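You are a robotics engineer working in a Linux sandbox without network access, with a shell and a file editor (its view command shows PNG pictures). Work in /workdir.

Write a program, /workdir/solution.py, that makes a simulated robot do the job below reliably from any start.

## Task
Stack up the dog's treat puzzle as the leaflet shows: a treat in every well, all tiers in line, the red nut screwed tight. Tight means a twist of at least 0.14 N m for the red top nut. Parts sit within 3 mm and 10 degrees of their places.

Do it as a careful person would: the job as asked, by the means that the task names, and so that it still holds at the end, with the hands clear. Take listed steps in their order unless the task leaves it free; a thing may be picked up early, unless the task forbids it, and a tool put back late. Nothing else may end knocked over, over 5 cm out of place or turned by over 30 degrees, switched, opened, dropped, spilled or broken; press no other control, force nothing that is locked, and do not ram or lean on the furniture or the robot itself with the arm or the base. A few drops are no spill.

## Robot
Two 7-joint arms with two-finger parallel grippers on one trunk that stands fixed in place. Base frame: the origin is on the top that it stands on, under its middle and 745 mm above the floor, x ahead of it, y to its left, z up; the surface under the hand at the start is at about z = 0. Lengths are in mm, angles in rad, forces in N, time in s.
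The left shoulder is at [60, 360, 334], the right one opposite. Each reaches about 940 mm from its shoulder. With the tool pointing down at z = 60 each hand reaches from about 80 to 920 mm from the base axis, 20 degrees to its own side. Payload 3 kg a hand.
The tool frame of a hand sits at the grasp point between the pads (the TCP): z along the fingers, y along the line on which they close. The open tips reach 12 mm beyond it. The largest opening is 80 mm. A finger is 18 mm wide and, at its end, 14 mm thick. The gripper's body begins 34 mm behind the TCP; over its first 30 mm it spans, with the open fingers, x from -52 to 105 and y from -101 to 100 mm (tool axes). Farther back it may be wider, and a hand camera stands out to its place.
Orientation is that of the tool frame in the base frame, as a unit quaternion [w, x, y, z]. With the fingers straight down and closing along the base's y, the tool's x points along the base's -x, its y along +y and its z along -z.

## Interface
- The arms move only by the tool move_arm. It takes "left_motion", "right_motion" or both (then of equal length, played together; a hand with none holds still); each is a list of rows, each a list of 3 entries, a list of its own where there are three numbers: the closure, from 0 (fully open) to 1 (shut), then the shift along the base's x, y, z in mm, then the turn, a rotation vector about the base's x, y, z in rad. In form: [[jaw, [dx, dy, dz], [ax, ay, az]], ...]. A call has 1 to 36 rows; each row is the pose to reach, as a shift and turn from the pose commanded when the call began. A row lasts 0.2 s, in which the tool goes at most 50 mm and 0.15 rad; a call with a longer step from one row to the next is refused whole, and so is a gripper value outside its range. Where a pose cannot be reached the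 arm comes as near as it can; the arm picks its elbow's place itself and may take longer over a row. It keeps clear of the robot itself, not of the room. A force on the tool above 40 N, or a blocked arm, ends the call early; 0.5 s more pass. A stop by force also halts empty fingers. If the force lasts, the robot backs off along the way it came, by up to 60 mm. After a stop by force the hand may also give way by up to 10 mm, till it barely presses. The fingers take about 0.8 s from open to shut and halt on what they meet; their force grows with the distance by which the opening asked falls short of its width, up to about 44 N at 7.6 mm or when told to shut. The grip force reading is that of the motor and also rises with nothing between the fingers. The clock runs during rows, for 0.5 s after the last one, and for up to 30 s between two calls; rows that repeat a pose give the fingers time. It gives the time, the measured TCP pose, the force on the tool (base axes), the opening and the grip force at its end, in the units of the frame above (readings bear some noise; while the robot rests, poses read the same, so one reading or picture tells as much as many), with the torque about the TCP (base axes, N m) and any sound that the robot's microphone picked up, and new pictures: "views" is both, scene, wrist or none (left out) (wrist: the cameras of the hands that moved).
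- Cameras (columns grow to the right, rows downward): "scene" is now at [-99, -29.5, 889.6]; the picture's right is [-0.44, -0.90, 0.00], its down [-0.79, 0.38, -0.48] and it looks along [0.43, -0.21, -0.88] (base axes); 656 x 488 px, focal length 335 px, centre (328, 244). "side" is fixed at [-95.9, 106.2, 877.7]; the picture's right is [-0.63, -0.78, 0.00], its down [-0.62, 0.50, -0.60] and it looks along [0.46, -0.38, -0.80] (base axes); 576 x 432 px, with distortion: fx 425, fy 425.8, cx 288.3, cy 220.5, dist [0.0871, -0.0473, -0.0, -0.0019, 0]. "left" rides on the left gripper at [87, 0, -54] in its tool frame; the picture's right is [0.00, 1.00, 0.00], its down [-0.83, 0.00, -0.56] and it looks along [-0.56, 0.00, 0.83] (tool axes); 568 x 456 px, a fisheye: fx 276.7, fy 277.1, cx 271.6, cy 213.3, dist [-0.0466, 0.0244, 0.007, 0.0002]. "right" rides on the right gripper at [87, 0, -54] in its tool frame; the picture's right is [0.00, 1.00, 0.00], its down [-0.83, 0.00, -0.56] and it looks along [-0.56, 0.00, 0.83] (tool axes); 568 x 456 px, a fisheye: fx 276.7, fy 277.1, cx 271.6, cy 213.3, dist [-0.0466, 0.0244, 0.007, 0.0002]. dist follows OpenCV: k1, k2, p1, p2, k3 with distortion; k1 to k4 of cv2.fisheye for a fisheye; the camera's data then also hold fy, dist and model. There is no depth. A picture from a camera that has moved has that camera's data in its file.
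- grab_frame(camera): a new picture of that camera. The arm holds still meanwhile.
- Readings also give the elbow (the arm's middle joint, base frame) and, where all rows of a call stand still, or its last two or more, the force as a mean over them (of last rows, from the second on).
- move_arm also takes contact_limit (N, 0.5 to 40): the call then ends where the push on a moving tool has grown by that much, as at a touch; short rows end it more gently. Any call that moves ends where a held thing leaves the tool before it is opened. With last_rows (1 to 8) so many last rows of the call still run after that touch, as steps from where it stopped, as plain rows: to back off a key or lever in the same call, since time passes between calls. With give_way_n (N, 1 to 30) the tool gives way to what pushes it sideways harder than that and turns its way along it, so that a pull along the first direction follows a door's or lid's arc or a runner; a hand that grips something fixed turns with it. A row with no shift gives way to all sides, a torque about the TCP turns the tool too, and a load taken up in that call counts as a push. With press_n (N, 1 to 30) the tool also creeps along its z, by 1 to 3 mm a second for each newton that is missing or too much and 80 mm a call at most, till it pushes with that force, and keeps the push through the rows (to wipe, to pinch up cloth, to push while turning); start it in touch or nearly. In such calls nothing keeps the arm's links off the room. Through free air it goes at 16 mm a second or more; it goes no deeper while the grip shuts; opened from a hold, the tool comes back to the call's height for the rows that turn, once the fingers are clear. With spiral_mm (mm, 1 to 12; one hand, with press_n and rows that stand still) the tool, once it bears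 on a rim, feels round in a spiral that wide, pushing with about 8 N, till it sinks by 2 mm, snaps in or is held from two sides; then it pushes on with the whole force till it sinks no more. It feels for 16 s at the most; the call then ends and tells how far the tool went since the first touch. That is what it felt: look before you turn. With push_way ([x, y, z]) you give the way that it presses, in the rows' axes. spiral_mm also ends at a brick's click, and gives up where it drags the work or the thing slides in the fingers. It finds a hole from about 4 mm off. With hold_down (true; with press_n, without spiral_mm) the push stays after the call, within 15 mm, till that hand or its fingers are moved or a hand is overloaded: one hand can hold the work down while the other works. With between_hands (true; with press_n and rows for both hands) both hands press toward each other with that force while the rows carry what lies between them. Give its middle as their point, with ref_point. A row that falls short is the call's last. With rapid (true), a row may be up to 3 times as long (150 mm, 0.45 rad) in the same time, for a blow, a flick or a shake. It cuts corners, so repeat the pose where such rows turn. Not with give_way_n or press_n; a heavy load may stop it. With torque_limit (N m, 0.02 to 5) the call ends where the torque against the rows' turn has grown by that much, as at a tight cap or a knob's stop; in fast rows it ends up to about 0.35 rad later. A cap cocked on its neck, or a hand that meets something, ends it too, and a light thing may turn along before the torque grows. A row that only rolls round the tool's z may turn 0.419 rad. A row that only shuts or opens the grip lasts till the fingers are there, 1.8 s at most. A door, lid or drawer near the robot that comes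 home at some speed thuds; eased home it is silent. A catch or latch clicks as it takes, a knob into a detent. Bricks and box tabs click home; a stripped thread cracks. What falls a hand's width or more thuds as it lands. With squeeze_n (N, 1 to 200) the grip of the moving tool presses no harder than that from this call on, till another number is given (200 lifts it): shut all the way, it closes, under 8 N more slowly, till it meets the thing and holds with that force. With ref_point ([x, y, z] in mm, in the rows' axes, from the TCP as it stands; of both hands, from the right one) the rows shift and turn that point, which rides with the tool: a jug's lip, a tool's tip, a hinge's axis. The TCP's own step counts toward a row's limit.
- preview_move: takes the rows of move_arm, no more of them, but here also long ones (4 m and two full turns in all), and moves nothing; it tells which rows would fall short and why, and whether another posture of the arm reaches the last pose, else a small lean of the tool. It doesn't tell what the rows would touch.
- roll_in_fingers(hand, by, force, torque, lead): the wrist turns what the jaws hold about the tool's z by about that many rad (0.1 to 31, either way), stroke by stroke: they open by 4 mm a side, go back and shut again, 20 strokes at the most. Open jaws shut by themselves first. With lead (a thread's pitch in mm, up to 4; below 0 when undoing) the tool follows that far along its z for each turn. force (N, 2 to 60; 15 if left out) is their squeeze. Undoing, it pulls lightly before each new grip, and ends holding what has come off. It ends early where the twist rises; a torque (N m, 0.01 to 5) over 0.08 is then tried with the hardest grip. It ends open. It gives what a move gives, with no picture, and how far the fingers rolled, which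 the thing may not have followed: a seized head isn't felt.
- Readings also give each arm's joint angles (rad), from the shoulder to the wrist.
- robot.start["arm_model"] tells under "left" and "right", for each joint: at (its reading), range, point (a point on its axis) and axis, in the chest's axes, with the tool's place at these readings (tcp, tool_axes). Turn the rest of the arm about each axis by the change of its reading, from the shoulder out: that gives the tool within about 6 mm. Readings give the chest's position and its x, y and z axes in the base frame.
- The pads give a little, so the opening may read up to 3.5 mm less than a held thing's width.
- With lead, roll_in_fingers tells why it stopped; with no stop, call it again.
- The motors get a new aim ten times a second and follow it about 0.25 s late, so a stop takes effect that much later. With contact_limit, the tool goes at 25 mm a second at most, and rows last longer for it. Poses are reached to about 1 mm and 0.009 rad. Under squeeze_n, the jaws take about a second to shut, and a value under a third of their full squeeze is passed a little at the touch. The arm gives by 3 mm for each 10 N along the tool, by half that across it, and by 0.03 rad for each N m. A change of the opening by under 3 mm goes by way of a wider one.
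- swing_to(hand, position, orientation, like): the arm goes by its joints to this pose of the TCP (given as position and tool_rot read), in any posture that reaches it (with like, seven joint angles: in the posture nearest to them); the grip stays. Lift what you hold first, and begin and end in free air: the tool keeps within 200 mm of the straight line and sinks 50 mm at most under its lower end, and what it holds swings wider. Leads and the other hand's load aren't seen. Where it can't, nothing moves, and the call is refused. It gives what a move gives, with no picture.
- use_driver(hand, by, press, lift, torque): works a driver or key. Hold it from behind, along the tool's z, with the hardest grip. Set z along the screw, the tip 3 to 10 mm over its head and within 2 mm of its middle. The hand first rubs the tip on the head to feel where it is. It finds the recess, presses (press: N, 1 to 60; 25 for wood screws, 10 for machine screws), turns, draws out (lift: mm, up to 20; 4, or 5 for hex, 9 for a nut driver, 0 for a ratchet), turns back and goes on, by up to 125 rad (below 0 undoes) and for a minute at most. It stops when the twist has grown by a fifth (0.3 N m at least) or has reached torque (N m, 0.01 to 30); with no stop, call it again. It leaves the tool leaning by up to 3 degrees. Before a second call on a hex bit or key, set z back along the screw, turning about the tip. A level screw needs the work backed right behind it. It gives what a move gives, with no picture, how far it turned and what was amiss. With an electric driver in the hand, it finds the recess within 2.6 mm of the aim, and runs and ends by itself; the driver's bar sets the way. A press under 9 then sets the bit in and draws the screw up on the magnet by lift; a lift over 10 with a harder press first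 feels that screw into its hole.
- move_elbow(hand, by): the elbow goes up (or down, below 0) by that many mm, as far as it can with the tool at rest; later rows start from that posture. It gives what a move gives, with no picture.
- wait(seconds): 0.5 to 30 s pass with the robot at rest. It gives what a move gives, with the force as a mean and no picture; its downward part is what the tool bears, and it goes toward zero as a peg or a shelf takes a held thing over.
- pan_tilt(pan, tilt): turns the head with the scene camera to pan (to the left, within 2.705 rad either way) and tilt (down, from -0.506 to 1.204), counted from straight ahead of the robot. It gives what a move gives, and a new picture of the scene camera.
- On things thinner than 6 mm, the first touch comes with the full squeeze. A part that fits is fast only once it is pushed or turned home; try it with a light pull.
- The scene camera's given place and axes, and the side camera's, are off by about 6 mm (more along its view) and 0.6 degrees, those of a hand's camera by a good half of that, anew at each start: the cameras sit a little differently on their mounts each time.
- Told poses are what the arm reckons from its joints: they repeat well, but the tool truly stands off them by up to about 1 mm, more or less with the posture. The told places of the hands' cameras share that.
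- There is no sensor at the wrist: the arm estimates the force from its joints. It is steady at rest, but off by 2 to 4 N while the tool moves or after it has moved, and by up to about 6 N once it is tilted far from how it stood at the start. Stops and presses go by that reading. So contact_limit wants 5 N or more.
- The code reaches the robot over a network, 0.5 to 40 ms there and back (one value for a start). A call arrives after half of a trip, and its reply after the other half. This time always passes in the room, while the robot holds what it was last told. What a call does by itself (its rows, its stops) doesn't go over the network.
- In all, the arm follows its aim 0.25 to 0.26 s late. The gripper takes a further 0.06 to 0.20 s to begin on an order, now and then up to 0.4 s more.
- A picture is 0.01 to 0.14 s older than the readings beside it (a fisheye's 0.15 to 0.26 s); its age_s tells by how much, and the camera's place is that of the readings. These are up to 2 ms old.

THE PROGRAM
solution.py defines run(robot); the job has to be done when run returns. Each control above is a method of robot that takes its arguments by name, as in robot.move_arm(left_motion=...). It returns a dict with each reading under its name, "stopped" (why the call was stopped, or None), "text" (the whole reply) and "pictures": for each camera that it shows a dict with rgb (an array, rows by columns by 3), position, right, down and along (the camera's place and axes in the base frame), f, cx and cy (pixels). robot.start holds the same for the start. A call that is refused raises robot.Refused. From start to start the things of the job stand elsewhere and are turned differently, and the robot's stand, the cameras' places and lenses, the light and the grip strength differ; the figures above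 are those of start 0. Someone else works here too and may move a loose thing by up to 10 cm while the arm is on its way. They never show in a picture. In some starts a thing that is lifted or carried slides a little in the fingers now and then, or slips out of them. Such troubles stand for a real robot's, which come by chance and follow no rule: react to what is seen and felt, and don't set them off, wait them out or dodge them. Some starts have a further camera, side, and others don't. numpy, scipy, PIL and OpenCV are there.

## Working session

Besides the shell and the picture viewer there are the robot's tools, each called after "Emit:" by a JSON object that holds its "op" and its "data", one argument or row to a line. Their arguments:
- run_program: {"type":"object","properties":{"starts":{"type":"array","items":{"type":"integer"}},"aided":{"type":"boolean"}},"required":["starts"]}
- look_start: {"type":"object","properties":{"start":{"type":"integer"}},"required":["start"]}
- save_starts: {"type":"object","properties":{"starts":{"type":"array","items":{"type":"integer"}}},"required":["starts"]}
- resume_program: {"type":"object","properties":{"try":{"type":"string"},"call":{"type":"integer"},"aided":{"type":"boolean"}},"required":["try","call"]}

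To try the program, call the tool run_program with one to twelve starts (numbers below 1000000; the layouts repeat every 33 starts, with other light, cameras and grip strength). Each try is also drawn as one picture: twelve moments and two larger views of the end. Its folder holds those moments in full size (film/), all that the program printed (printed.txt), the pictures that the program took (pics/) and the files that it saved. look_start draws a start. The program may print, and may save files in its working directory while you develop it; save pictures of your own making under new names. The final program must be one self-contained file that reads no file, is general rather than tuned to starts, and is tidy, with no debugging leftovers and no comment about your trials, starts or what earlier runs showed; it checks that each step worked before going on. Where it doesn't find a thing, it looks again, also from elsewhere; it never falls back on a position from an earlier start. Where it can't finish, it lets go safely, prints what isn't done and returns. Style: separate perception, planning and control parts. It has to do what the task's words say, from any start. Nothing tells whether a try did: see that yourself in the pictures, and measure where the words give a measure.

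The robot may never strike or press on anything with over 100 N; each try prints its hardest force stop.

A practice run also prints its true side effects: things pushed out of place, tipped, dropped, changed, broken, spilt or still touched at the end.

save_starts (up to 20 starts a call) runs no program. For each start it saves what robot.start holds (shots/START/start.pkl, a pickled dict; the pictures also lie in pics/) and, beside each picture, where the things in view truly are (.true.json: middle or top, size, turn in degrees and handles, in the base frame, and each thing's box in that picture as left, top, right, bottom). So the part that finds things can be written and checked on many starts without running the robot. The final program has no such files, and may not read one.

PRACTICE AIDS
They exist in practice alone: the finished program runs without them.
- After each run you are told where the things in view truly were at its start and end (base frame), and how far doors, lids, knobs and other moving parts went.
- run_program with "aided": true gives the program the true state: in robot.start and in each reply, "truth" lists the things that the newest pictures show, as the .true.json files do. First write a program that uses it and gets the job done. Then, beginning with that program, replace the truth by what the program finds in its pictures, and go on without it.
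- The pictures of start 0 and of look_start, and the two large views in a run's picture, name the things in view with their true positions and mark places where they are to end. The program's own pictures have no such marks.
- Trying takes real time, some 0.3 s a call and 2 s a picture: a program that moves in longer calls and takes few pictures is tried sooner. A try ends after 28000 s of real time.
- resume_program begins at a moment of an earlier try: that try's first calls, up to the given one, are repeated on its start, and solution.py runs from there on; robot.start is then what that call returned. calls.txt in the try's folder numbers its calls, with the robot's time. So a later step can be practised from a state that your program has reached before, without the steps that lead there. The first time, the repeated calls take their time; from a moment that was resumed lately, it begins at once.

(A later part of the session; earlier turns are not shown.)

```bash
cd /workdir && sed -n 1,350p src/c_plan.py
```

```text
# ======================================================================================
# Planning
# ======================================================================================

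def tool_axes(yaw, pitch=0.0):
    """Fingers down, the camera looking toward yaw; pitch lifts the camera's side."""
    return about_z(yaw) @ np.diag([-1.0, 1.0, -1.0]) @ about_y(pitch)


def balls(points, radius=0.0):
    points = np.asarray(points, float).reshape(-1, 3)
    return np.column_stack([points, np.broadcast_to(radius, len(points))])


class Arm:
    """The kinematics of one arm."""
    UPPER, FORE, WRIST = np.array([82.5, 0, 316]), np.array([-82.5, 0, 384]), np.array([-88.0, 0, 207])
    SPAN = 810.0  # from the shoulder to the last joint
    RADII = np.array([62, 62, 68, 68, 62, 62, 62, 60, 55, 55, 55, 55], float)

    def __init__(self, start, hand):
        model = start["arm_model"][hand]
        self.shoulder = np.add(model["point"][0], start["chest position"])
        self.low, self.high = np.array(model["range"], float).T
        self.signs = np.ones(7)
        self.signs[::2] = np.sign(model["axis"][0][2])

    def chain(self, posture):
        """The tool's pose, and balls that enclose the links."""
        q = np.asarray(posture) * self.signs
        upper = about_z(q[0]) @ about_y(q[1]) @ about_z(q[2])
        fore = upper @ about_y(q[3])
        last = fore @ about_z(q[4]) @ about_y(q[5])
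        elbow = self.shoulder + upper @ self.UPPER
        wrist = elbow + fore @ self.FORE
        pivot = about_z(q[0]) @ (0, 58, 0)
        centres = [self.shoulder + pivot, self.shoulder - pivot,
                   self.shoulder + upper @ (0, 0, 120), self.shoulder + upper @ (0, 0, 220),
                   elbow + upper @ (0, 50, 0), elbow + upper @ (0, -50, 0),
                   elbow + fore @ (-82.5, 0, 110), elbow + fore @ (-82.5, 0, 240),
                   wrist + last @ (0, 50, 0), wrist + last @ (0, -50, 0),
                   wrist + last @ (-88, 0, -25), wrist + last @ (-88, 0, 45)]
        return frame(last @ about_z(q[6]), wrist + last @ self.WRIST), balls(centres, self.RADII)

    def postures(self, tool):
        """Postures that give this tool pose, for a row of angles of the last joint."""
        q7 = np.linspace(self.low[6], self.high[6], 200) * self.signs[6]
        last = tool[:3, :3] @ about_z(-q7)
        span = tool[:3, 3] - last @ self.WRIST - self.shoulder
        a, b = np.linalg.norm(self.UPPER), np.linalg.norm(self.FORE)
        straight = np.arctan2(self.UPPER[0], self.UPPER[2]) - np.arctan2(self.FORE[0], self.FORE[2])
        found = []
        with np.errstate(invalid="ignore"):
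            q4 = straight + np.arccos(((span ** 2).sum(1) - a * a - b * b) / (2 * a * b))
            in_fore = about_y(-q4) @ self.UPPER + self.FORE
            in_last = np.einsum("nji,nj->ni", last, span)
            bend = np.arccos(in_fore[:, 2] / np.hypot(in_last[:, 0], in_last[:, 2]))
            for way in (1, -1):
                q6 = way * bend - np.arctan2(in_last[:, 0], in_last[:, 2])
                bent = np.einsum("nij,nj->ni", about_y(q6), in_last)
                q5 = np.arctan2(in_fore[:, 1], in_fore[:, 0]) - np.arctan2(bent[:, 1], bent[:, 0])
                upper = last @ about_y(-q6) @ about_z(-q5) @ about_y(-q4)
                for s in (1, -1):
                    q1 = np.arctan2(s * upper[:, 1, 2], s * upper[:, 0, 2])
                    q3 = np.arctan2(s * upper[:, 2, 1], -s * upper[:, 2, 0])
                    found.append(np.stack([q1, s * np.arccos(upper[:, 2, 2]), q3, q4, q5, q6, q7], 1))
            q = (np.concatenate(found) * self.signs - self.low) % (2 * np.pi) + self.low
            return q[(self.slack(q) > 0.06) & (np.abs(q[:, 2]) < 1.5) & (np.abs(q[:, 4]) < 2.0)]

    def slack(self, postures):
        return np.minimum(postures - self.low, self.high - postures).min(-1)

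    def strain(self, postures):
        """Low for a posture with the elbow up, a straight forearm and room in each joint."""
        room = np.minimum(postures - self.low, self.high - postures)
        crowded = (np.maximum(0.45 - room, 0) ** 2).sum(-1) * 9
        twists = np.abs(postures[..., [2, 4]])
        return crowded + twists @ (0.5, 0.4) + np.maximum(twists - 0.9, 0) @ (5, 3)

    def nearest(self, tool, posture):
        """The posture for a nearby tool pose that this one leads to, or None."""
        found = self.postures(tool)
        if not len(found):
            return None
        steps = np.linalg.norm(found - posture, axis=1)
        return found[steps.argmin()] if steps.min() < 1.2 else None

    def foot(self):
        x, y = self.shoulder[:2]
        column = [(x + dx, y, z) for z in (0, 35, 70, 105) for dx in (0, -70)]
        neck = [(x, y, z) for z in (170, 205, 240, 275)]
        return np.vstack([balls(column, 98), balls(neck, 70)])

    def body(self, posture):
        """Balls that enclose the whole arm and its hand."""
        tool, links = self.chain(posture)
        hand = [(0, y, z) for y in (-60, 0, 60) for z in (-20, -70, -125)] + [(70, 0, -70)]
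        return np.vstack([links, balls(carry(tool, hand), 52)])


def trunk_balls():
    foot = [(36 * np.cos(a), 36 * np.sin(a), z) for a in np.arange(16) * np.pi / 8 for z in (12, 38)]
    plate = [(x, y, 96) for x in range(-114, 67, 12) for y in (-20, -7, 7, 20)]
    heights = np.arange(60, 880, 20)
    pole = np.stack([np.interp(heights, (120, 430, 890), (0, -70, -100)), 0 * heights, heights], 1)
    return np.vstack([balls(foot, 20), balls(plate, 11), balls(pole, np.where(heights < 90, 36, 26))])


def leaflet_balls():
    xs = np.linspace(-LEAFLET_WIDTH / 2, LEAFLET_WIDTH / 2, 29)
    sheet = [(x, LEAFLET_LEAN * t, LEAFLET_HEIGHT * t) for x in xs for t in np.linspace(0, 1, 21)]
    prop = [(x, y, z) for x in xs[[0, -1]] for y in np.linspace(20, LEAFLET_DEPTH, 10)
            for z in np.arange(0, min(y / LEAFLET_LEAN, 0.9) * LEAFLET_HEIGHT, 25)]
    return np.array(sheet + prop)


class Obstacles:
    """Everything that one arm has to keep clear of, as balls over the board and the table."""
    PLENTY = 35.0
    WRIST_TO_SHOULDER = 170.0  # what the robot keeps between one arm's wrist and the other's shoulder
    SKINS = {shape: shape.skin() for shape in (TREAT, TIER, COVER, NUT, PLATE, BOSS)}
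    LEAFLET = leaflet_balls()

    def __init__(self, world, other_arm, stand, without=None, stack=True):
        self.world, self.other_shoulder = world, other_arm[:2, :3]
        tall = [other_arm, stand, balls(carry(world.leaflet, self.LEAFLET), 5)]
        for shape, offset in BASE[2:]:
            zs = np.arange(shape.height / 2 - shape.radius + 1, -shape.height / 2, -3.0)
            tall.append(balls(carry(world.base @ offset, np.outer(zs, UP)), shape.radius))
        solids = [(part.shape, part.pose) for part in world.parts
                  if part is not without and (stack or not part.seated)]
        if stack:
            solids += [(shape, world.base @ offset) for shape, offset in BASE[:2]]
        self.tall = np.vstack(tall)
        self.balls = np.vstack(tall + [balls(carry(pose, self.SKINS[shape])) for shape, pose in solids])

    def room(self, tool, boxes):
        """The least distance from boxes in the tool's frame to anything that stands on the table."""
        local, radii = (self.balls[:, :3] - tool[:3, 3]) @ tool[:3, :3], self.balls[:, 3]
        out = np.maximum(boxes[:, 0].min(0) - local, local - boxes[:, 1].max(0))
        near = np.maximum(np.maximum(out[:, 0], out[:, 1]), out[:, 2]) < radii + self.PLENTY
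        local = local[near].T[:, None]
        out = np.maximum(np.maximum(boxes[:, 0].T[..., None] - local, local - boxes[:, 1].T[..., None]), 0)
        return (np.sqrt((out * out).sum(0).min(0)) - radii[near]).min(initial=self.PLENTY)

    def height(self, tool, boxes):
        """The least height of boxes in the tool's frame over the board or the table."""
        corners = carry(tool, box_corners(boxes).reshape(-1, 3))
        return (corners[:, 2] - self.world.ground(corners, margin=2.0)).min()

    def room_along(self, poses, boxes, least):
        """The least room on a straight way down, or None if that is too little."""
        if self.height(poses[-1], boxes) < min(least, 1.5):
            return None
        room = self.PLENTY
        for share in (1.0, 0.8, 0.55, 0.3, 0.0) if len(poses) > 1 else (1.0,):
            room = min(room, self.room(poses[0] * (1 - share) + poses[-1] * share, boxes))
            if room < least:
                return None
        return room

    def room_for_links(self, links):
        moving = links[3:]
        distance = cdist(moving[:, :3], self.tall[:, :3]) - self.tall[:, 3]
        wrist = cdist(links[8:10, :3], self.other_shoulder).min() - self.WRIST_TO_SHOULDER
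        return min((distance.min(1) - moving[:, 3]).min(), (moving[:, 2] - moving[:, 3]).min() - 50, wrist)


@dataclass(frozen=True)
class Handling:
    """How a kind of part is gripped."""
    grip_height: float  # of the point between the pads, over the part's middle
    squeeze: float  # N


HANDLING = {TREAT: Handling(4.5, 5), TIER: Handling(-1, 200), COVER: Handling(1.5, 200), NUT: Handling(0, 15)}
PAD = 8.0  # from the TCP to the point between the pads
HOVER = 85.0
RELAY_COST = 6.0
LEVEL_ENOUGH = np.radians(10)
PITCH_RANGE = np.radians((-20, 45))
PITCHES = np.radians((0, 15, -15, 30, 44))
YAWS = np.arange(24) * np.pi / 12
PARKED = {"left": np.array([0.96, -0.7, 0, 2.5, 0, 1.34, 0.0]),
          "right": np.array([-1.2, -0.35, 0, 2.35, 0, 1.14, -0.8])}


@dataclass
class Reach:
    """A straight way in for one hand: it swings to the first pose and goes on to the last."""
    hand: str
    poses: list
    posture: np.ndarray
    cost: float


@dataclass
class Grip:
    tool: np.ndarray
    in_hand: np.ndarray  # the part's pose in the tool's frame, once the fingers have closed
    opening: float  # of the fingers as they come down
    square: bool  # whether the part will sit true enough to be seated
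    plumb: bool = False  # whether the hand comes straight down, and not along its fingers

    def off(self, by):
        """The tool's pose on its way in."""
        return raised(self.tool, by) if self.plumb else backed(self.tool, by)


@dataclass
class Stroke:
    """The fingertips come down on a part and draw it along."""
    reach: Reach
    opening: float
    way: np.ndarray
    cost: float


@dataclass
class Pick:
    part: Part
    grip: Grip
    reach: Reach
    to_seat: bool  # else the part has to be laid down and gripped anew
    cost: float


def backed(tool, by):
    return tool @ shift(z=-by)


def other_hand(hand):
    return HANDS[1 - HANDS.index(hand)]


def load_boxes(shape, in_hand):
    rims = shape.rims()
    slices = np.array_split(carry(in_hand, rims[rims[:, 0].argsort()]), 8 if shape.half else 1)
    return np.array([[points.min(0), points.max(0)] for points in slices])


def gap_between(part, other):
    return other.shape.outside(carry(inverse(other.pose) @ part.pose, part.shape.rims())).min()


def cheapest(candidates, evaluate):
    """The cheapest result of evaluate, given (lower bound of the cost, candidate) pairs."""
    best = None
    for bound, candidate in sorted(candidates, key=lambda pair: pair[0]):
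        if best is not None and bound >= best.cost - 0.45:
            break
        result = evaluate(candidate)
        if result is not None:
            result.cost += bound
            if best is None or result.cost < best.cost:
                best = result
    return best


def slab_grips(part):
    """(cost, pose of the pads, the part's pose between them, whether that is sure) across a slab's width."""
    roll = np.arctan2(part.pose[2, 1], abs(part.pose[2, 2]))
    height = HANDLING[part.shape].grip_height
    for lean in {0.0, *np.round(np.array([0.0, 0.08, -0.08]) - roll, 2), round(-roll / 2, 2)}:
        settled = part.pose @ frame(turn((lean, 0, 0)))
        for yaw, offset, pitch in product((0, np.pi), (0, 15, -15, 28, -28, 39, -39, 46, -46, 52, -52), PITCHES):
            pads = settled @ frame(tool_axes(yaw, pitch), (offset * np.cos(yaw), 0, height + 25 * abs(lean)))
            yield abs(offset) / 40 + 3 * abs(pitch) + 8 * abs(lean), pads, settled, abs(lean) < 0.09


def round_grips(part):
    """The same for a treat or the nut. One that lies askew is taken so that it can be righted, if possible."""
    middle = part.pose[:3, 3]
    if tilt_of(part.pose) < LEVEL_ENOUGH:
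        for yaw, pitch, roll in product(YAWS, PITCHES, (0, 0.2, -0.2)):
            axes = tool_axes(yaw, pitch) @ turn((roll, 0, 0))
            pads = frame(axes, middle + UP * HANDLING[part.shape].grip_height)
            yield 4 * abs(pitch) + 8 * abs(roll), pads, frame(about_z(yaw), middle), not roll
        for yaw, pitch in product(YAWS, np.radians((-20, -25, -30, 40, 46, 51))):
            off_middle = about_z(yaw) @ (5 * np.sign(pitch), 0, HANDLING[part.shape].grip_height + 0.5)
            yield 2 + 2 * abs(pitch), frame(tool_axes(yaw, pitch), middle + off_middle), frame(about_z(yaw), middle), False
        return
    lean = np.arctan2(part.pose[1, 2], part.pose[0, 2])
    places = ((0, 1.5), (4.5, 1.5), (-4.5, 1.5), (0, 6), (0, 12))
    for yaw, pitch, (along, up) in product(lean + YAWS, np.radians((0, -10, -18, 15, 30, 42)), places):
        askew = wrap(lean - yaw, np.pi)
        if up > 2 and abs(askew) < 1.3 or along and abs(askew) > 0.3:
            continue
        settled = frame(about_z(-askew * (abs(askew) < 0.6)) @ part.pose[:3, :3], middle)
        pads = frame(tool_axes(yaw, pitch), middle + about_z(yaw) @ (along, 0, up))
        left = abs(righting(inverse(pads) @ settled)[1])
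        rights_it = abs(askew) < 0.6 and left < max(np.radians(35), tilt_of(part.pose) - np.radians(50))
        cost = 4 * left + 5 * abs(askew) if rights_it else 7 + abs(np.sin(2 * askew))
        yield cost + abs(pitch) + (abs(along) + up) / 5, pads, settled, False


def grips(part):
    """(cost, grip) for the ways to take hold of a part. In a narrow place the fingers open less, or
    come down to one side and draw the part over as they close."""
    width = 2 * part.shape.radius
    found = []
    for cost, pads, settled, square in (slab_grips if part.shape.half else round_grips)(part):
        in_hand = inverse(backed(pads, PAD)) @ settled
        for more, spare, aside in ((0, 16, 0), (0.8, 8, 0), (1.6, 24, 8), (1.6, 24, -8)):
            found.append((cost + more, Grip(pads @ shift(0, aside, -PAD), in_hand, width + spare, square)))
        if abs(pads[2, 0]) > 0.3:
            found.append((cost + 1, Grip(backed(pads, PAD), in_hand, width + 10, square, plumb=True)))
    return found


def touches(face, yaws, pitches, fingers):
    """(cost, grip) for the ways to set fingertips on the middle of a face. fingers gives pairs of
    the opening, and the place between or under the tips along the tool's y."""
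    for yaw, pitch, (opening, aside) in product(yaws, pitches, fingers):
        axes = tool_axes(yaw, pitch)
        lowest_edge = axes @ (-9 * np.sign(pitch), aside, FINGER_REACH)
        yield 3 * abs(pitch), Grip(face @ frame(axes, -lowest_edge), None, opening, False, plumb=True)


def righting(in_hand):
    """The tool's pitch that brings a held part nearest to level, and the tilt that is left."""
    needed = np.arctan2(in_hand[0, 2], -in_hand[2, 2])
    pitch = np.clip(needed, *PITCH_RANGE)
    return pitch, needed - pitch


def seat_poses(step, seat, in_hand):
    """Tool poses that hold a part at its seat, or over it where the fingers cannot follow."""
    shape = SHAPES[step.kind]
    tools = [seat @ frame(about_z(yaw)) @ inverse(in_hand) for yaw in ((0, np.pi) if shape.half else YAWS)]
    if shape is not TREAT:
        return tools
    rim = seat[2, 3] - TREAT.height / 2 + WELL_DEPTH
    tips = box_corners(hand_boxes(2 * TREAT.radius)[:4]).reshape(-1, 3)
    return [raised(tool, rim + 1.5 - carry(tool, tips)[:, 2].min()) for tool in tools]


class Planner:
    """Chooses hands, grips, postures and routes. The idle arm is taken to be parked."""

    def __init__(self, start, world):
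        self.world = world
        self.arms = {hand: Arm(start, hand) for hand in HANDS}
        self.stand = np.vstack([trunk_balls()] + [arm.foot() for arm in self.arms.values()])
        self.banned = []  # (hand, tool pose) that the robot failed to reach

    def obstacles(self, hand, without=None, idle=None, stack=True, swinging=False):
        """The robot wants more room between its arms in a swing than in a straight move."""
```

```bash
cd /workdir && sed -n 351,700p src/c_plan.py
```

```text
        other = other_hand(hand)
        body = self.arms[other].body(PARKED[other] if idle is None else idle) + (0, 0, 0, 55 if swinging else 17)
        shoulder = balls(self.arms[hand].shoulder, 110)
        return Obstacles(self.world, body, np.vstack([self.stand, shoulder]), without, stack)

    def reach(self, hand, poses, boxes, obstacles, least=3.0):
        """The best posture for a straight way through these poses, or None."""
        arm = self.arms[hand]
        if any(h == hand and np.abs(pose - end)[:3, :3].max() < 0.2 and np.linalg.norm((pose - end)[:3, 3]) < 25
               for h, pose in self.banned for end in poses):
            return None
        if np.linalg.norm(carry(poses[-1], -arm.WRIST * UP) - arm.shoulder) > arm.SPAN:
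            return None
        room = obstacles.room_along(poses, boxes, least)
        if room is None:
            return None
        postures = arm.postures(poses[-1])
        strain = arm.strain(postures)
        tried = []
        for index in np.argsort(strain):
            last = postures[index]
            if any(np.linalg.norm(last - before) < 0.35 for before in tried):
                continue
            if len(tried) == 8:
                break
            tried.append(last)
            first = arm.nearest(poses[0], last)
            if first is None:
                continue
            link_room = min(obstacles.room_for_links(arm.chain(q)[1]) for q in (first, last))
            if link_room > 2:
                tightness = 0.25 * max(0, least + 7 - room) + 0.04 * max(0, 35 - link_room)
                return Reach(hand, poses, first, max(strain[index], arm.strain(first)) + tightness)
        return None

    # ---- looking ----

    def viewpoint(self, hand, point, distance, unlike, pitches):
        """A pose from which the hand's camera looks down on a point, from a new side if it can."""
        obstacles, boxes = self.obstacles(hand, swinging=True), hand_boxes(FULL_OPENING)
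        candidates = []
        for yaw in YAWS:
            for pitch in np.radians(pitches):
                axes = tool_axes(yaw, pitch)
                camera = np.asarray(point) - axes @ CAMERA_AXIS * distance
                sight = np.linspace(camera, point, 12)[:7]
                if (cdist(sight, obstacles.tall[:, :3]) > obstacles.tall[:, 3] + 5).all():
                    alike = sum(max(0, np.cos(yaw - used) + 0.4) ** 2 for used in unlike)
                    candidates.append((0.6 - pitch + alike, frame(axes, camera - axes @ CAMERA_PLACE)))
        return cheapest(candidates, lambda tool: self.reach(hand, [tool], boxes, obstacles, least=30))

    def lookout(self, reach, part):
        """A posture beside the top of a way down, from which a held slab does not hide the stack."""
        arm, top = self.arms[reach.hand], reach.poses[0]
        obstacles, boxes = self.obstacles(reach.hand), hand_boxes(2 * part.shape.radius + 10)
        found = [self.straight(arm, reach.posture, top[:3, 1] * aside + UP * 10, boxes, obstacles, 10)
                 for aside in (85, -85)]
        return min((posture for posture in found if posture is not None), key=arm.strain, default=reach.posture)

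    # ---- picking and placing ----

    def grasp(self, hand, grip, obstacles, least=3.0):
        return self.reach(hand, [grip.off(HOVER), grip.tool], hand_boxes(grip.opening), obstacles, least)

    def adjust(self, pick, before):
        """Fits a pick to a part whose pose was thought to be another. Returns whether it still suits."""
        part, grip, hand = pick.part, pick.grip, pick.reach.hand
        axis_moved = np.arccos(min(1.0, abs(before[:3, 2] @ part.pose[:3, 2])))
        if apart(before, part.pose) > 25 or axis_moved > (0.08 if part.shape.half else 0.2):
            return False
        change = part.pose @ inverse(before) if part.shape.half else shift(*(part.pose - before)[:3, 3])
        grip.tool = change @ grip.tool
        pick.reach.poses = [grip.off(HOVER), grip.tool]
        return self.obstacles(hand, part).room_along(pick.reach.poses, hand_boxes(grip.opening), 0.1) is not None

    def placing(self, hand, part, step, in_hand, near=None):
        """The way down to a step's seat with the part in the hand."""
        if abs(righting(in_hand)[0]) > np.radians(3 if part.shape is NUT else 20) and near is None:
            return None
        seat, obstacles = self.world.seat(step), self.obstacles(hand, part, stack=False)
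        boxes = hand_boxes(2 * part.shape.radius + 10)
        clear = self.world.base[2, 3] + POST_TOP + 14
        candidates = []
        for tool in seat_poses(step, seat, in_hand):
            above = max(30.0, clear + part.shape.height / 2 - (tool @ in_hand)[2, 3])
            turning = 0 if near is None else np.linalg.norm(turn_between(near, tool))
            post_hides = tool[:2, 0] @ unit((self.world.base - seat)[:2, 3]) > 0.8
            candidates.append((turning * (0.2 if near is None else 1.0) + post_hides, [raised(tool, above), tool]))
        return cheapest(candidates, lambda poses: self.reach(hand, poses, boxes, obstacles, least=2.0))

    def direct_pick(self, part, step, busy, limit=RELAY_COST):
        """The best grip with which one hand can bring the part all the way to its seat."""
        obstacles = {hand: self.obstacles(hand, part) for hand in HANDS}
        placings = {}

        def evaluate(candidate):
            hand, grip = candidate
            key = (hand, tuple(np.round(grip.in_hand, 2).ravel() + 0.0))
            reach = placings.get(key, True) and self.grasp(hand, grip, obstacles[hand])
            if reach and key not in placings:
                placings[key] = self.placing(hand, part, step, grip.in_hand)
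            return reach and placings[key] and Pick(part, grip, reach, True, reach.cost + placings[key].cost)

        return cheapest([(cost + 0.3 * (hand != busy), (hand, grip)) for cost, grip in grips(part)
                         for hand in HANDS if grip.square and cost < limit], evaluate)

    def any_pick(self, part, busy, limit=np.inf):
        obstacles = {hand: self.obstacles(hand, part) for hand in HANDS}
        least = 1.2 if self.world.off_base(part) < 0 else 3.0

        def evaluate(candidate):
            hand, grip = candidate
            reach = self.grasp(hand, grip, obstacles[hand], least)
            return reach and Pick(part, grip, reach, False, reach.cost + RELAY_COST)

        return cheapest([(cost + 0.3 * (hand != busy), (hand, grip))
                         for cost, grip in grips(part) for hand in HANDS if cost < limit], evaluate)

    def pick(self, step, busy):
        """What to take next for a step, with which hand and how. Parts on the base go first, then
        those beside it, before the stack grows."""
        rings = ([], [], [])
        for part in sorted(self.world.loose(step.kind), key=self.crowding):
            rings[np.digitize(self.world.off_base(part), (0, 70))].append(part)
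        return next(filter(None, (self.best_pick(parts, step, busy) for parts in rings)), None)

    def best_pick(self, parts, step, busy):
        picks = []
        for choose in (lambda part: self.direct_pick(part, step, busy), lambda part: self.any_pick(part, busy)):
            for part in parts:
                picks += filter(None, [choose(part)])
                if picks and picks[-1].cost < 2.5:
                    break
            if any(pick.cost < RELAY_COST + 1 for pick in picks):
                break
        return min(picks, key=lambda pick: pick.cost, default=None)

    def stroke(self, found, way, obstacles, boxes=hand_boxes):
        """The best of these (cost, hand, grip) with which the fingertips can go the given way."""
        def evaluate(candidate):
            hand, grip = candidate
            first, last = (self.reach(hand, [raised(tool, HOVER), tool], boxes(grip.opening), obstacles[hand])
                           for tool in (grip.tool, shift(*way) @ grip.tool))
            return first and last and Stroke(first, grip.opening, way, first.cost)

        return cheapest([(cost, (hand, grip)) for cost, hand, grip in found], evaluate)

    def nudge(self, well, treat, busy):
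        """A stroke that brings a treat to the middle of its well, with one finger in the well and
        the other beside the stack."""
        way = (well - treat)[:3, 3] * (1, 1, 0)
        face = shift(*-way * min(1.0, 4.5 / max(np.linalg.norm(way), 0.1))) @ raised(well, TREAT.height / 2)
        found = [(cost + 0.3 * (hand != busy), hand, grip)
                 for cost, grip in touches(face, YAWS, (0.0,), [(50, 32)]) for hand in HANDS]
        obstacles = {hand: self.obstacles(hand) for hand in HANDS}
        return self.stroke(found, way, obstacles, lambda opening: hand_boxes(opening)[1:])

    def drag(self, part, busy):
        """A stroke that draws a part to where it can be gripped, or None."""
        pose, shape = part.pose, part.shape
        obstacles = {hand: self.obstacles(hand, part) for hand in HANDS}
        pitches = np.radians((0, -15, -30, 25, 48))
        if shape.half:
            found = [(cost + abs(x) / 50, grip) for x in (0, WELL_X, -WELL_X)
                     for cost, grip in touches(pose @ shift(x, 0, shape.height / 2), YAWS, pitches, [(30, 0)])]
        else:
            top = level(*pose[:2, 3], 2 * pose[2, 3] - part.foot)
            found = touches(top, YAWS, pitches, [(0, 0), (60, 37), (60, -37)])
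        found = [(cost + 0.3 * (hand != busy), hand, grip) for cost, grip in found for hand in HANDS
                 if self.grasp(hand, grip, obstacles[hand])]
        for way in self.free_ways(part, obstacles[busy]) if found else ():
            part.pose = shift(*way) @ pose
            pick = self.any_pick(part, busy, limit=2.0 if tilt_of(pose) < 0.5 else 9.0)
            part.pose = pose
            stroke = pick and pick.cost < RELAY_COST + 4 + 6 * tilt_of(pose) and self.stroke(found, way, obstacles)
            if stroke:
                return stroke
        return None

    def free_ways(self, part, obstacles):
        """Level shifts, the short ones first, by which a part neither meets a thing nor has to climb."""
        world, pose = self.world, part.pose
        rims = carry(pose, part.shape.rims())
        low = obstacles.balls[obstacles.balls[:, 2] - obstacles.balls[:, 3] < rims[:, 2].max()]
        farthest_out = max(-20.0, world.off_board(pose[:3, 3]) + 30 * (part.foot < 3))

        def gap(way):
            return (cdist(rims + way, low[:, :3]) - low[:, 3]).min()

        def under_board(way):
            return (world.ground(rims + way, 1.0) > rims[:, 2] + 3).sum()

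        for far, angle in product((25, 45, 70, 100), YAWS):
            way = about_z(yaw_of(world.board) + angle)[:, 0] * far
            climbs = under_board(way) > under_board(0) and not 0.05 < tilt_of(pose) < 0.8
            meets = min(gap(way * share) for share in (0.2, 0.4, 0.6, 0.8, 1.0)) < min(5.0, gap(0) - 0.5)
            if not climbs and not meets and world.off_board(pose[:3, 3] + way) <= farthest_out:
                yield way

    def clearing_pick(self, parts, busy):
        """A pick of a neighbour without which one of these parts could be gripped."""
        world = self.world
        pairs = [(gap_between(part, other), k, part, other)
                 for k, (part, other) in enumerate(product(parts, world.loose())) if other is not part]
        for gap, _, part, other in sorted(pairs)[:4]:
            world.parts.remove(other)
            helps = gap < 70 and self.any_pick(part, busy)
            world.parts.append(other)
            pick = helps and self.any_pick(other, busy)
            if pick:
                return pick
        return None

    def crowding(self, part):
        """The gap to the nearest large thing, so that what lies in its way goes first."""
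        large = [(other.shape, other.pose) for other in self.world.loose() if other.shape is not TREAT]
        return min(shape.outside(carry(inverse(pose), part.pose[:3, 3])) for shape, pose in large + [(PLATE, self.world.base)])

    def laying(self, hand, part, in_hand, step=None):
        """The way down to a free spot on the board, from which the step can be done if one is given."""
        shape, world = part.shape, self.world
        obstacles = self.obstacles(hand, part)
        boxes = hand_boxes(2 * shape.radius + 12)
        corners = box_corners(boxes).reshape(-1, 3)
        pitch = righting(in_hand)[0]
        candidates = []
        for x in np.arange(-280, 281, 20):
            for y in np.arange(-130, 131, 20):
                spot = carry(world.board, (x, y, 0))
                near = obstacles.balls[np.linalg.norm(obstacles.balls[:, :2] - spot[:2], axis=1) < 260]
                near = near[near[:, 2] - near[:, 3] < 150]
                for yaw in YAWS[:12:2] if shape.half else (0.0,):
                    lying = level(*spot, yaw)
                    gap = (shape.outside(carry(inverse(lying), near[:, :3])) - near[:, 3]).min(initial=60)
                    inset = -world.off_board(carry(lying, shape.outline(12)[0])).max()
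                    if gap > 14 and inset > (3 if shape.half else 25):
                        cost = 0.06 * max(0, 50 - gap) + apart(lying, world.base) / 400
                        candidates.append((cost, lying))
        for _, lying in sorted(candidates, key=lambda pair: pair[0])[:60]:
            tools = []
            for yaw in (yaw_of(lying), yaw_of(lying) + np.pi) if shape.half else YAWS[::2]:
                tool = frame(tool_axes(yaw, pitch))
                held = tool @ in_hand
                lowest = min(carry(held, shape.rims())[:, 2].min(), carry(tool, corners)[:, 2].min() - 1.5)
                tool[:3, 3] = lying[:3, 3] - (held[0, 3], held[1, 3], lowest - 0.5)
                tools.append((0.0, [raised(tool, 45), tool]))
            reach = cheapest(tools, lambda poses: self.reach(hand, poses, boxes, obstacles, least=5))
            if reach and reach.cost < 4 and (step is None or self.leads_on(part, lying, step, hand)):
                return reach
        return None

    def still_free(self, reach, load):
        """Whether a way down to a spot on the board has stayed free, for the hand and its load."""
        boxes = np.vstack([hand_boxes(2 * load.part.shape.radius + 12), load_boxes(load.part.shape, load.in_hand)])
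        return self.obstacles(reach.hand).room(reach.poses[-1], boxes) > 2

    def leads_on(self, part, lying, step, hand):
        pose = part.pose
        part.pose = raised(lying, part.shape.height / 2)
        pick = self.direct_pick(part, step, hand, limit=1.5)
        part.pose = pose
        return pick is not None and pick.cost < 4

    # ---- getting there ----

    def route(self, hand, start, goal, boxes, idle=None, refused=()):
        """(whether to swing or go straight, posture) for each leg of a free way, or None.
        The hand goes straight out of a narrow place and straight into one, and swings in between."""
        arm = self.arms[hand]
        close, wide = (self.obstacles(hand, idle=idle, swinging=swinging) for swinging in (False, True))
        ends = [arm.chain(start)[0], arm.chain(goal)[0]]
        needed = [min(20.0, room - 1, 0.7 * room) for room in (close.room(tool, boxes) for tool in ends)]

        @cache
        def exit_of(end, rise, aside):
            posture = (start, goal)[end]
            if rise or any(aside):
                posture = self.straight(arm, posture, np.array([*aside, rise]), boxes, close, needed[end])
            return posture if posture is not None and self.is_free(arm, posture, boxes, wide, 14) else None

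        asides = [(0, 0)] + [(round(far * np.cos(a)), round(far * np.sin(a)))
                             for far in (70, 150) for a in np.arange(8) * np.pi / 4]
        heights = min(tool[2, 3] for tool in ends) + np.array([0, 40, 80, 130, 190, 260, 340])
        choices = sorted(product(heights, asides, asides), key=lambda c: c[0] + 1.2 * (np.hypot(*c[1]) + np.hypot(*c[2])))
        dice, tried = np.random.default_rng(0), set()
        for height, out, back in choices:
            rises = [round(height - tool[2, 3]) * (height - tool[2, 3] > 15) for tool in ends]
            first, last = exit_of(0, rises[0], out), exit_of(1, rises[1], back)
            if first is None or last is None or (id(first), id(last)) in tried:
                continue
            tried.add((id(first), id(last)))
            detours = [[]]
            if len(tried) > 12 or height > heights[3]:
                middle = (first + last) / 2 - (0, 0.3, 0, 0, 0, 0, 0)
                vias = [(middle + PARKED[hand]) / 2, *dice.normal(middle, 0.35, (4, 7))]
                detours += [[via] for via in vias if arm.slack(via) > 0.1 and self.is_free(arm, via, boxes, wide, 30)]
            for detour in detours:
                stops = [first, *detour, last]
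                swings = list(zip(stops, stops[1:]))
                if any(np.abs(np.subtract(swing, other)).max() < 0.15 for swing in swings for other in refused):
                    continue
                if all(self.swing_is_free(arm, *swing, boxes, wide) for swing in swings):
                    return ([(False, first)] * (first is not start) + [(True, posture) for posture in stops[1:]]
                            + [(False, goal)] * (last is not goal))
            if len(tried) > 300:
                break
        return None

    @staticmethod
    def is_free(arm, posture, boxes, obstacles, needed):
        tool, links = arm.chain(posture)
        return (obstacles.height(tool, boxes) >= needed and obstacles.room(tool, boxes) >= needed
                and obstacles.room_for_links(links) >= 0)

    def straight(self, arm, posture, way, boxes, obstacles, needed):
        """The posture at the end of a straight move, or None if that is not free."""
        tool = arm.chain(posture)[0]
        count = int(np.linalg.norm(way) / 25) + 1
        for k in range(1, count + 1):
            posture = arm.nearest(shift(*way * k / count) @ tool, posture)
            if posture is None or not self.is_free(arm, posture, boxes, obstacles, needed):
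                return None
        return posture

    def swing_is_free(self, arm, start, goal, boxes, obstacles):
        ends = np.array([arm.chain(q)[0][:3, 3] for q in (start, goal)])
        line = np.linspace(*ends, 20)
        count = int(np.clip(np.abs(goal - start).max() / 0.07 + np.linalg.norm(ends[1] - ends[0]) / 30, 4, 60))
        postures = np.linspace(start, goal, count + 2)[1:-1]
        for posture in (*postures[::4], *np.delete(postures, np.s_[::4], 0)):
            place = arm.chain(posture)[0][:3, 3]
            strays = place[2] < ends[:, 2].min() - 40 or np.linalg.norm(line - place, axis=1).min() > 185
            if strays or not self.is_free(arm, posture, boxes, obstacles, 14):
                return False
        return True
```

```bash
cd /workdir && sed -n 1,560p src/d_control.py | head -c 29000
```

```text
# ======================================================================================
# Control
# ======================================================================================

class Setback(Exception):
    """A step went wrong in a way that another try may mend."""


class DeadEnd(Exception):
    """The job cannot be taken any further."""


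class Hands:
    """The robot's controls and readings, in terms of poses."""
    ROW_TIME = 0.2

    def __init__(self, robot):
        self.robot, self.readings = robot, dict(robot.start)
        self.cameras = {name: Camera() for name in ("scene", *HANDS)}
        self.jaws = dict.fromkeys(HANDS, 0.0)

    def call(self, control, **arguments):
        reply = getattr(self.robot, control)(**arguments)
        self.readings.update(reply)
        return reply

    def tool(self, hand):
        w, x, y, z = self.readings[f"{hand}_tool_rot"]
        return frame(Rotation.from_quat((x, y, z, w)).as_matrix(), self.readings[f"{hand}_position"])

    def posture(self, hand):
        return np.array(self.readings[f"{hand}_joint angles"])

    def opening(self, hand):
        return self.readings[f"{hand}_opening"]

    def play(self, hand, steps, **options):
        """Plays rows of (shift, turn). Returns whether they ran to their end."""
        rows = [[self.jaws[hand], list(map(float, way)), list(map(float, turning))] for way, turning in steps]
        return not self.call("move_arm", **{f"{hand}_motion": rows}, **options)["stopped"]

    def move(self, hand, goal, speed=120.0, **options):
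        """Goes straight to a pose. Returns whether it got there."""
        start = self.tool(hand)
        way, turning = (goal - start)[:3, 3], turn_between(start, goal)
        count = int(min(max(np.linalg.norm(way) / (speed * self.ROW_TIME), np.linalg.norm(turning) / 0.12), 35)) + 1
        self.play(hand, [(way * k / count, turning * k / count) for k in range(1, count + 1)], **options)
        return np.linalg.norm((goal - self.tool(hand))[:3, 3]) < 3.5

    def stand(self, hand, rows=1, **options):
        return self.play(hand, [(np.zeros(3), np.zeros(3))] * rows, **options)

    def open(self, hand, opening):
        self.jaws[hand] = float(max(0.0, 1 - opening / FULL_OPENING))
        self.stand(hand)

    def shut(self, hand, squeeze):
        self.jaws[hand] = 1.0
        self.stand(hand, 2, squeeze_n=squeeze)

    def swing(self, hand, tool, posture):
        x, y, z, w = Rotation.from_matrix(tool[:3, :3]).as_quat().tolist()
        reply = self.call("swing_to", hand=hand, position=tool[:3, 3].tolist(), orientation=[w, x, y, z],
                          like=posture.tolist())
        return not reply["stopped"]

    def picture(self, hand):
        self.call("wait", seconds=0.5)
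        picture = self.call("grab_frame", camera=hand)["pictures"][hand]
        return View(picture, self.cameras[hand], self.tool(hand), self.opening(hand))

    def head_pictures(self):
        """The head camera's first picture, then others from a sweep of the head."""
        yield View(self.robot.start["pictures"]["scene"], self.cameras["scene"])
        for pan, tilt in ((-0.5, 1.0), (0.0, 1.0), (-1.0, 1.0), (0.5, 1.0), (1.0, 1.0)):
            yield View(self.call("pan_tilt", pan=pan, tilt=tilt)["pictures"]["scene"], self.cameras["scene"])


class Job:
    """Works through the leaflet, and checks each step before the next."""
    TRIES, MENDS = 30, 4
    TOUCH = 9.0  # N
    TIGHT = 0.22  # N m
    CENTRED, IN_LINE, DOWN = 2.2, np.radians(5), 4.5
    OVERVIEWS = {"right": ((230, -20), (110, -170), (40, 0)), "left": ((-40, -120), (-10, 20), (-230, -20))}

    def __init__(self, robot):
        self.hands, self.setbacks = Hands(robot), (Setback, robot.Refused)
        self.world = self.planner = None
        self.busy = "left"
        self.steps, self.flaws = leaflet_steps(), []
        self.placed = None  # the load that was let go at its seat and is yet to be checked
        self.lost = None  # the part that is not where it was, and is yet to be looked for
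        self.mends, self.tight = 0, False

    def work(self):
        self.survey()
        while self.steps:
            self.placed, self.mends = None, 0
            self.planner.banned.clear()
            self.persist(self.advance, self.steps[0])
            self.steps.pop(0)

    def persist(self, action, *arguments):
        """Repeats an action till it tells that it is done."""
        for _ in range(self.TRIES):
            try:
                if action(*arguments):
                    return
            except self.setbacks as setback:
                print(f"Trying again: {setback}")
        raise DeadEnd("no try succeeded")

    def advance(self, step):
        """Makes one move toward a step. Returns whether the step is done."""
        load = self.world.load
        if self.placed:
            return self.check_treat(step) if step.kind == "treat" else self.check_on_post(step)
        if load is None:
            self.fetch(step)
        elif load.part.kind == step.kind and load.square:
            self.seat(step)
        else:
            self.lay_down(step)
        return False

    def finish(self):
        """Lays down what is still held, takes the hands away, and tells what is left to do."""
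        try:
            if self.planner:
                self.persist(self.clear_away)
        except DeadEnd:
            print("The hands could not be taken away.")
        undone = self.flaws + [f"the {TITLES[step.kind]} is not in its place" for step in self.steps]
        print("Not done: " + "; ".join(undone) if undone else "The puzzle is stacked and its nut is tight.")

    def clear_away(self):
        if self.world.load:
            self.lay_down()
            return False
        for hand in (self.busy, other_hand(self.busy)):
            self.park(hand)
        return True

    # ---- getting about ----

    def park(self, hand):
        if np.abs(self.hands.posture(hand) - PARKED[hand]).max() > 0.25:
            self.swing(hand, PARKED[hand])

    def travel(self, hand, posture):
        self.park(other_hand(hand))
        self.busy = hand
        self.swing(hand, posture)

    def swing(self, hand, goal):
        hands, arm = self.hands, self.planner.arms[hand]
        load = self.world.load if self.world.load and self.world.load.hand == hand else None
        boxes = hand_boxes(hands.opening(hand))
        if load:
            boxes = np.vstack([boxes, load_boxes(load.part.shape, load.in_hand)])
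        refused = []
        for _ in range(4):
            route = self.planner.route(hand, hands.posture(hand), goal, boxes, hands.posture(other_hand(hand)), refused)
            if route is None:
                break
            try:
                for swinging, posture in route:
                    tool = arm.chain(posture)[0]
                    arrived = hands.swing(hand, tool, posture) if swinging else hands.move(hand, tool, speed=180)
                    if load:
                        self.check_hold()
                    if not arrived:
                        break
                else:
                    return
                break
            except hands.robot.Refused:
                refused.append((hands.posture(hand), posture))
        self.planner.banned.append((hand, arm.chain(goal)[0]))
        raise Setback(f"the {hand} arm finds no way to its goal")

    # ---- looking ----

    def look_at(self, hand, point, distance, sides, pitches=(34, 17, 0)):
        """A picture of a point from another side than those used so far; a list of one view or none."""
        for _ in range(3):
            reach = self.planner.viewpoint(hand, point, distance, sides, pitches)
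            if reach is None:
                break
            try:
                self.travel(hand, reach.posture)
            except Setback:
                continue
            sides.append(yaw_of(reach.poses[0]) + np.pi)
            return [self.hands.picture(hand)]
        return []

    def survey(self):
        for head_view in self.hands.head_pictures():
            world = find_stage(head_view)
            if world is None:
                continue
            self.world, self.planner = world, Planner(self.hands.robot.start, world)
            views = []
            for hand, spots in self.OVERVIEWS.items():
                sides = []
                for x, y in spots:
                    views += self.look_at(hand, carry(world.board, (x, y, 0)), 310, sides)
                sides = []
                for _ in range(2):
                    views += self.look_at(hand, world.base[:3, 3] + UP * BOSS_TOP, 215, sides, (0,))
            if settle_stage(world, views):
                find_parts(world, views)
                return
        raise DeadEnd("the board with the puzzle's base was not found")

    def search(self, kind, near):
        """Looks over the table, outward from a pose. Returns whether one more part of a kind turned up."""
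        world, lacking = self.world, self.world.lacking(kind)
        spots = [world.board @ shift(x, y) for x in (-300, -100, 100, 300) for y in (-170, 60)]
        spots = [at_height(near, BOARD.height)] + sorted(spots, key=lambda spot: apart(spot, near))
        sides, views = deque(maxlen=2), deque(maxlen=4)
        for spot in spots * 2:
            for hand in (self.busy, other_hand(self.busy)):
                found = self.look_at(hand, spot[:3, 3], 260, sides)
                if found:
                    views += found
                    follow_parts(world, found[0])
                    find_parts(world, views)
                    break
            if world.lacking(kind) < lacking:
                return True
        return False

    def sights(self, seat):
        """Ever more pictures of a place on the stack: from where the hand is, then from other sides."""
        views, sides = [], [yaw_of(self.hands.tool(self.busy)) + np.pi]
        for _ in range(3):
            new = self.look_at(self.busy, seat[:3, 3], 170, sides, (0, 17)) if views else [self.hands.picture(self.busy)]
            views += [view.without(self.world.post()) for view in new]
            yield views

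    def look_with_load(self):
        """Refits the load from a new picture, which is returned with the load masked out."""
        load = self.world.load
        view = self.hands.picture(load.hand)
        self.check_hold()
        follow_load(load, view)
        return view.without([(load.part.shape, view.tool @ load.in_hand)])

    # ---- picking ----

    def fetch(self, step):
        """Takes up a part for a step, or does what has to be done before that."""
        world, planner, lost, self.lost = self.world, self.planner, self.lost, None
        if lost and world.lacking(lost.kind):
            self.search(lost.kind, lost.pose)
        if not world.loose(step.kind) and not self.search(step.kind, world.base):
            raise DeadEnd(f"no {TITLES[step.kind]} is to be seen")
        parts = world.loose(step.kind)
        pick = planner.pick(step, self.busy)
        if pick is None:
            for part in parts:
                stroke = planner.drag(part, self.busy)
                if stroke:
                    self.drag(part, stroke)
                    return
            pick = planner.clearing_pick(parts, self.busy)
        if pick is None:
            self.strike_off(parts[0])
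            planner.banned.clear()
            self.mends += 1
            raise (DeadEnd if self.mends > self.MENDS else Setback)(f"the {TITLES[step.kind]} cannot be gripped")
        self.take(pick)

    def strike_off(self, part):
        """Forgets where a part is, so that it will be looked for."""
        if part in self.world.parts:
            self.world.parts.remove(part)
        self.placed, self.lost = None, part

    def take(self, pick):
        """Grips a part and lifts it, unless a close look calls for another plan."""
        hands, world, part, grip, hand = self.hands, self.world, pick.part, pick.grip, pick.reach.hand
        self.travel(hand, pick.reach.posture)
        hands.open(hand, grip.opening)
        views, lacking = [], world.lacking(part.kind)
        for distance, options in ((24.0, {}), (0.0, {"contact_limit": self.TOUCH})):
            before, top, view = part.pose, pick.reach.poses[0], hands.picture(hand)
            follow_parts(world, view, part)
            views.append(view.without(world.occluders(part.pose, part.foot)))
            pinpoint(part, views)
            if part not in world.parts or not self.planner.adjust(pick, before):
                hands.move(hand, top)
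                if world.lacking(part.kind) > lacking:
                    self.planner.banned.append((hand, grip.tool))
                    self.strike_off(part)
                return
            if not hands.move(hand, grip.off(distance), **options):
                hands.move(hand, top)
                self.planner.banned.append((hand, grip.tool))
                raise Setback(f"the hand could not get down to the {TITLES[part.kind]}")
        in_hand = grip.in_hand.copy()
        in_hand[[0, 2], 3] = (inverse(hands.tool(hand)) @ part.pose)[[0, 2], 3]
        self.grip(Load(hand, part, in_hand, pick.to_seat))
        hands.move(hand, pick.reach.poses[0])
        self.check_hold()

    def grip(self, load):
        self.hands.shut(load.hand, HANDLING[load.part.shape].squeeze)
        self.world.parts.remove(load.part)
        self.world.load, self.placed, load.part.seated, load.part.views = load, None, False, []

    def check_hold(self):
        """A load that has slipped out over its seat is looked for there first."""
        hands, load = self.hands, self.world.load
        if abs(hands.opening(load.hand) + 1 - 2 * load.part.shape.radius) < 4:
            return
        load.square = False
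        hands.call("wait", seconds=1.5)
        if hands.opening(load.hand) > 9:
            return
        load.part.pose, self.world.load = hands.tool(load.hand) @ load.in_hand, None
        hands.open(load.hand, 30)
        step = self.steps[0]
        if load.part.kind == step.kind and apart(load.part.pose, self.world.seat(step)) < 25:
            self.note_placed(load, step)
        else:
            self.strike_off(load.part)
        raise Setback(f"the {TITLES[load.part.kind]} is not between the fingers")

    def stroke(self, stroke, force, look):
        """Draws the fingertips along with a light push, once a look has told how to shift the touch.
        Returns whether they felt something under them."""
        hands, hand = self.hands, stroke.reach.hand
        self.travel(hand, stroke.reach.posture)
        hands.open(hand, stroke.opening)
        touch = look(hands.picture(hand)) @ stroke.reach.poses[-1]
        hands.move(hand, raised(touch, 5))
        hands.move(hand, raised(touch, -6), speed=8, contact_limit=5)
        felt = hands.tool(hand)[2, 3] > touch[2, 3] - 4
        if felt:
            push = {"press_n": force, "push_way": [0, 0, -1]}
            hands.stand(hand, 4, **push)
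            hands.move(hand, shift(*stroke.way) @ hands.tool(hand), speed=5 + np.linalg.norm(stroke.way) / 3, **push)
        hands.move(hand, raised(hands.tool(hand), HOVER))
        return felt

    def drag(self, part, stroke):
        """Draws a part out of a place where it cannot be gripped."""
        def look(view):
            before = part.pose
            follow_parts(self.world, view, part)
            if part not in self.world.parts or apart(before, part.pose) > 10:
                raise Setback(f"the {TITLES[part.kind]} is not where it was")
            return shift(*(part.pose - before)[:3, 3])

        self.stroke(stroke, 8 if part.shape.half else 4, look)
        part.pose, part.views = shift(*stroke.way) @ part.pose, []
        follow_parts(self.world, self.hands.picture(stroke.reach.hand), part)

    # ---- laying down ----

    def let_go(self):
        load, self.world.load = self.world.load, None
        self.hands.open(load.hand, 2 * load.part.shape.radius + 10)
        return load

    def lay_down(self, step=None):
        """Puts the load on a free spot of the board, from which a step can be done if one is given."""
        hands, load, hand, part = self.hands, self.world.load, self.world.load.hand, self.world.load.part
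        self.look_with_load()
        reach = step and step.kind == part.kind and self.planner.laying(hand, part, load.in_hand, step)
        reach = reach or self.planner.laying(hand, part, load.in_hand)
        if reach is None:
            self.planner.banned.clear()
            raise Setback(f"there is no room to lay down the {TITLES[part.kind]}")
        self.travel(hand, reach.posture)
        follow_parts(self.world, self.look_with_load())
        if not self.planner.still_free(reach, load):
            return
        hands.move(hand, raised(reach.poses[-1], 12))
        hands.move(hand, reach.poses[-1], contact_limit=6)
        self.check_hold()
        held = hands.tool(hand) @ self.let_go().in_hand
        part.pose = level(*held[:2, 3], BOARD.height + part.shape.height / 2, yaw_of(held))
        self.world.parts.append(part)
        hands.move(hand, reach.poses[0])

    # ---- placing ----

    def way_to_seat(self, load, step, near=None):
        reach = self.planner.placing(load.hand, load.part, step, load.in_hand, near) if load.square else None
        if reach is None:
            load.square = False
            raise Setback(f"the {TITLES[step.kind]} needs another grip")
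        return reach

    def note_placed(self, load, step):
        load.part.pose, load.part.seated, load.square = self.world.seat(step), True, True
        self.world.parts.append(load.part)
        self.placed = load

    def seat(self, step):
        """Brings the load to its place on the stack."""
        hands, world, load, hand = self.hands, self.world, self.world.load, self.world.load.hand
        reach = self.way_to_seat(load, step)
        self.travel(hand, self.planner.lookout(reach, load.part) if load.part.shape.half else reach.posture)
        before, view = world.base, self.look_with_load()
        if not follow_stack(world, [view]):
            self.planner.banned.append((hand, reach.poses[0]))
            raise Setback("the stack is not to be seen")
        if apart(before, world.base) > 15:
            return
        top, tool = self.way_to_seat(load, step, near=reach.poses[0]).poses
        if load.part.shape is TREAT:
            self.fill_well(step, tool, view)
            return
        hands.move(hand, top)
        self.check_hold()
        self.put_on_post(step, top, tool)

    def fill_well(self, step, tool, view):
        hands, world, load, hand = self.hands, self.world, self.world.load, self.world.load.hand
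        hands.move(hand, raised(tool, 16))
        well = fit_well([view.without(world.post()) for view in (view, self.look_with_load())], world.seat(step))
        tool = self.way_to_seat(load, step, near=tool).poses[-1]
        tool = shift(*(well - tool @ load.in_hand)[:2, 3]) @ tool
        hands.move(hand, raised(tool, 10))
        inside = hands.move(hand, tool, contact_limit=7)
        self.check_hold()
        if inside:
            self.note_placed(self.let_go(), step)
        hands.move(hand, raised(tool, HOVER))
        if not inside:
            load.square = False
            raise Setback("the treat did not go into its well")

    def put_on_post(self, step, top, tool):
        hands, load, hand = self.hands, self.world.load, self.world.load.hand
        try:
            (self.screw_on if load.part.shape is NUT else self.slide_down)(hand, tool)
            self.note_placed(self.let_go(), step)
        finally:
            hands.move(hand, at_height(hands.tool(hand), max(top[2, 3] + 20, tool[2, 3] + 70)))

    def slide_down(self, hand, tool):
        """Slides a tier or the cover down the post, feeling for the hole where it catches."""
        hands = self.hands
        for _ in range(4):
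            hands.move(hand, at_height(hands.tool(hand), tool[2, 3] - 1.5), contact_limit=14)
            self.check_hold()
            if hands.tool(hand)[2, 3] < tool[2, 3] + 2.5:
                return
            hands.stand(hand, 3, press_n=8, spiral_mm=5)
        self.world.load.square = False
        raise Setback(f"the {TITLES[self.world.load.part.kind]} did not slide down the post")

    def screw_on(self, hand, tool):
        """Sets the nut on the stud and turns it till the twist has twice risen to its mark."""
        hands = self.hands
        hands.move(hand, at_height(hands.tool(hand), tool[2, 3]), contact_limit=7)
        hands.stand(hand, 3, press_n=6, spiral_mm=4)
        self.check_hold()
        stops = 0
        for _ in range(12):
            reply = hands.call("roll_in_fingers", hand=hand, by=6.0, force=15, torque=self.TIGHT, lead=NUT_PITCH)
            rose = "torque" in (reply["stopped"] or "")
            stops = stops + 1 if rose and (not stops or reply["fingers rolled"] < 1.5) else int(rose)
            self.tight = stops == 2
            if self.tight or reply["stopped"] and not rose:
                return
            hands.move(hand, at_height(hands.tool(hand), tool[2, 3] + 1))

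    # ---- checking ----

    def may_mend(self, flaw):
        """Whether a flaw is worth another try. If not, it is noted, and the job goes on."""
        self.mends += 1
        if self.mends > self.MENDS:
            self.flaws.append(flaw)
        return self.mends <= self.MENDS

    def check_treat(self, step):
        """Whether the treat lies flat in the middle of its well. If not, makes a move to mend that."""
        world, part = self.world, self.placed.part
        for views in self.sights(part.pose):
            follow_stack(world, views)
            well = fit_well(views, world.seat(step))
            found = fit_treat_in_well(views, well)
            if found is not None and (apart(found, well) < 0.8 * self.CENTRED or len(views) > 1):
                break
        if found is not None and apart(found, well) < self.CENTRED:
            return True
        if found is None:
            body = examine(world, "treat", well, views)
            if body.quality > 0.4 and tilt_of(body.pose) > 1:
                part.pose, part.views, part.seated, self.placed = body.pose, views, False, None
                raise Setback("the treat stands on its side in the well")
        if not self.may_mend("a treat does not lie flat in the middle of its well"):
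            return True
        stroke = self.planner.nudge(well, well if found is None else found, self.busy)
        felt = stroke is None or self.stroke(stroke, 4, lambda view: fit_well([view], well) @ inverse(well))
        if not felt and found is None:
            self.strike_off(part)
            raise Setback("the treat is not in its well")
        return False

    def check_on_post(self, step):
        """Whether a slab or the nut sits as it should. If not, makes a move to mend that."""
        hands, world, load, part, seat = self.hands, self.world, self.placed, self.placed.part, self.world.seat(step)
        for views in self.sights(seat):
            found = fit_on_post(part.kind, views, seat)
            if found is not None:
                fast = abs(turn_between(seat, found)[2]) < self.IN_LINE if part.shape.half else self.tight
                if fast and found[2, 3] < seat[2, 3] + self.DOWN:
                    part.pose = at_height(found, seat[2, 3])
                    return True
        if found is None:
            self.strike_off(part)
            raise Setback(f"the {TITLES[part.kind]} is not on the post")
        if not self.may_mend(f"the {TITLES[part.kind]} does not sit as it should"):
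            return True
        reach = self.way_to_seat(load, step)
        top, tool = reach.poses
        amiss = found @ inverse(seat)
        self.travel(load.hand, reach.posture)
        hands.open(load.hand, 2 * part.shape.radius + 20)
        hands.move(load.hand, amiss @ top)
        if not hands.move(load.hand, amiss @ tool, contact_limit=self.TOUCH):
            hands.move(load.hand, amiss @ top)
            raise Setback(f"the hand could not get down to the {TITLES[part.kind]}")
        self.grip(load)
        hands.move(load.hand, at_height(tool, hands.tool(load.hand)[2, 3]))
        self.put_on_post(step, top, tool)
        return False


def run(robot):
    job = Job(robot)
    try:
        job.work()
    except (DeadEnd, *job.setbacks) as trouble:
        print(f"Giving up: {trouble}")
    job.finish()
```

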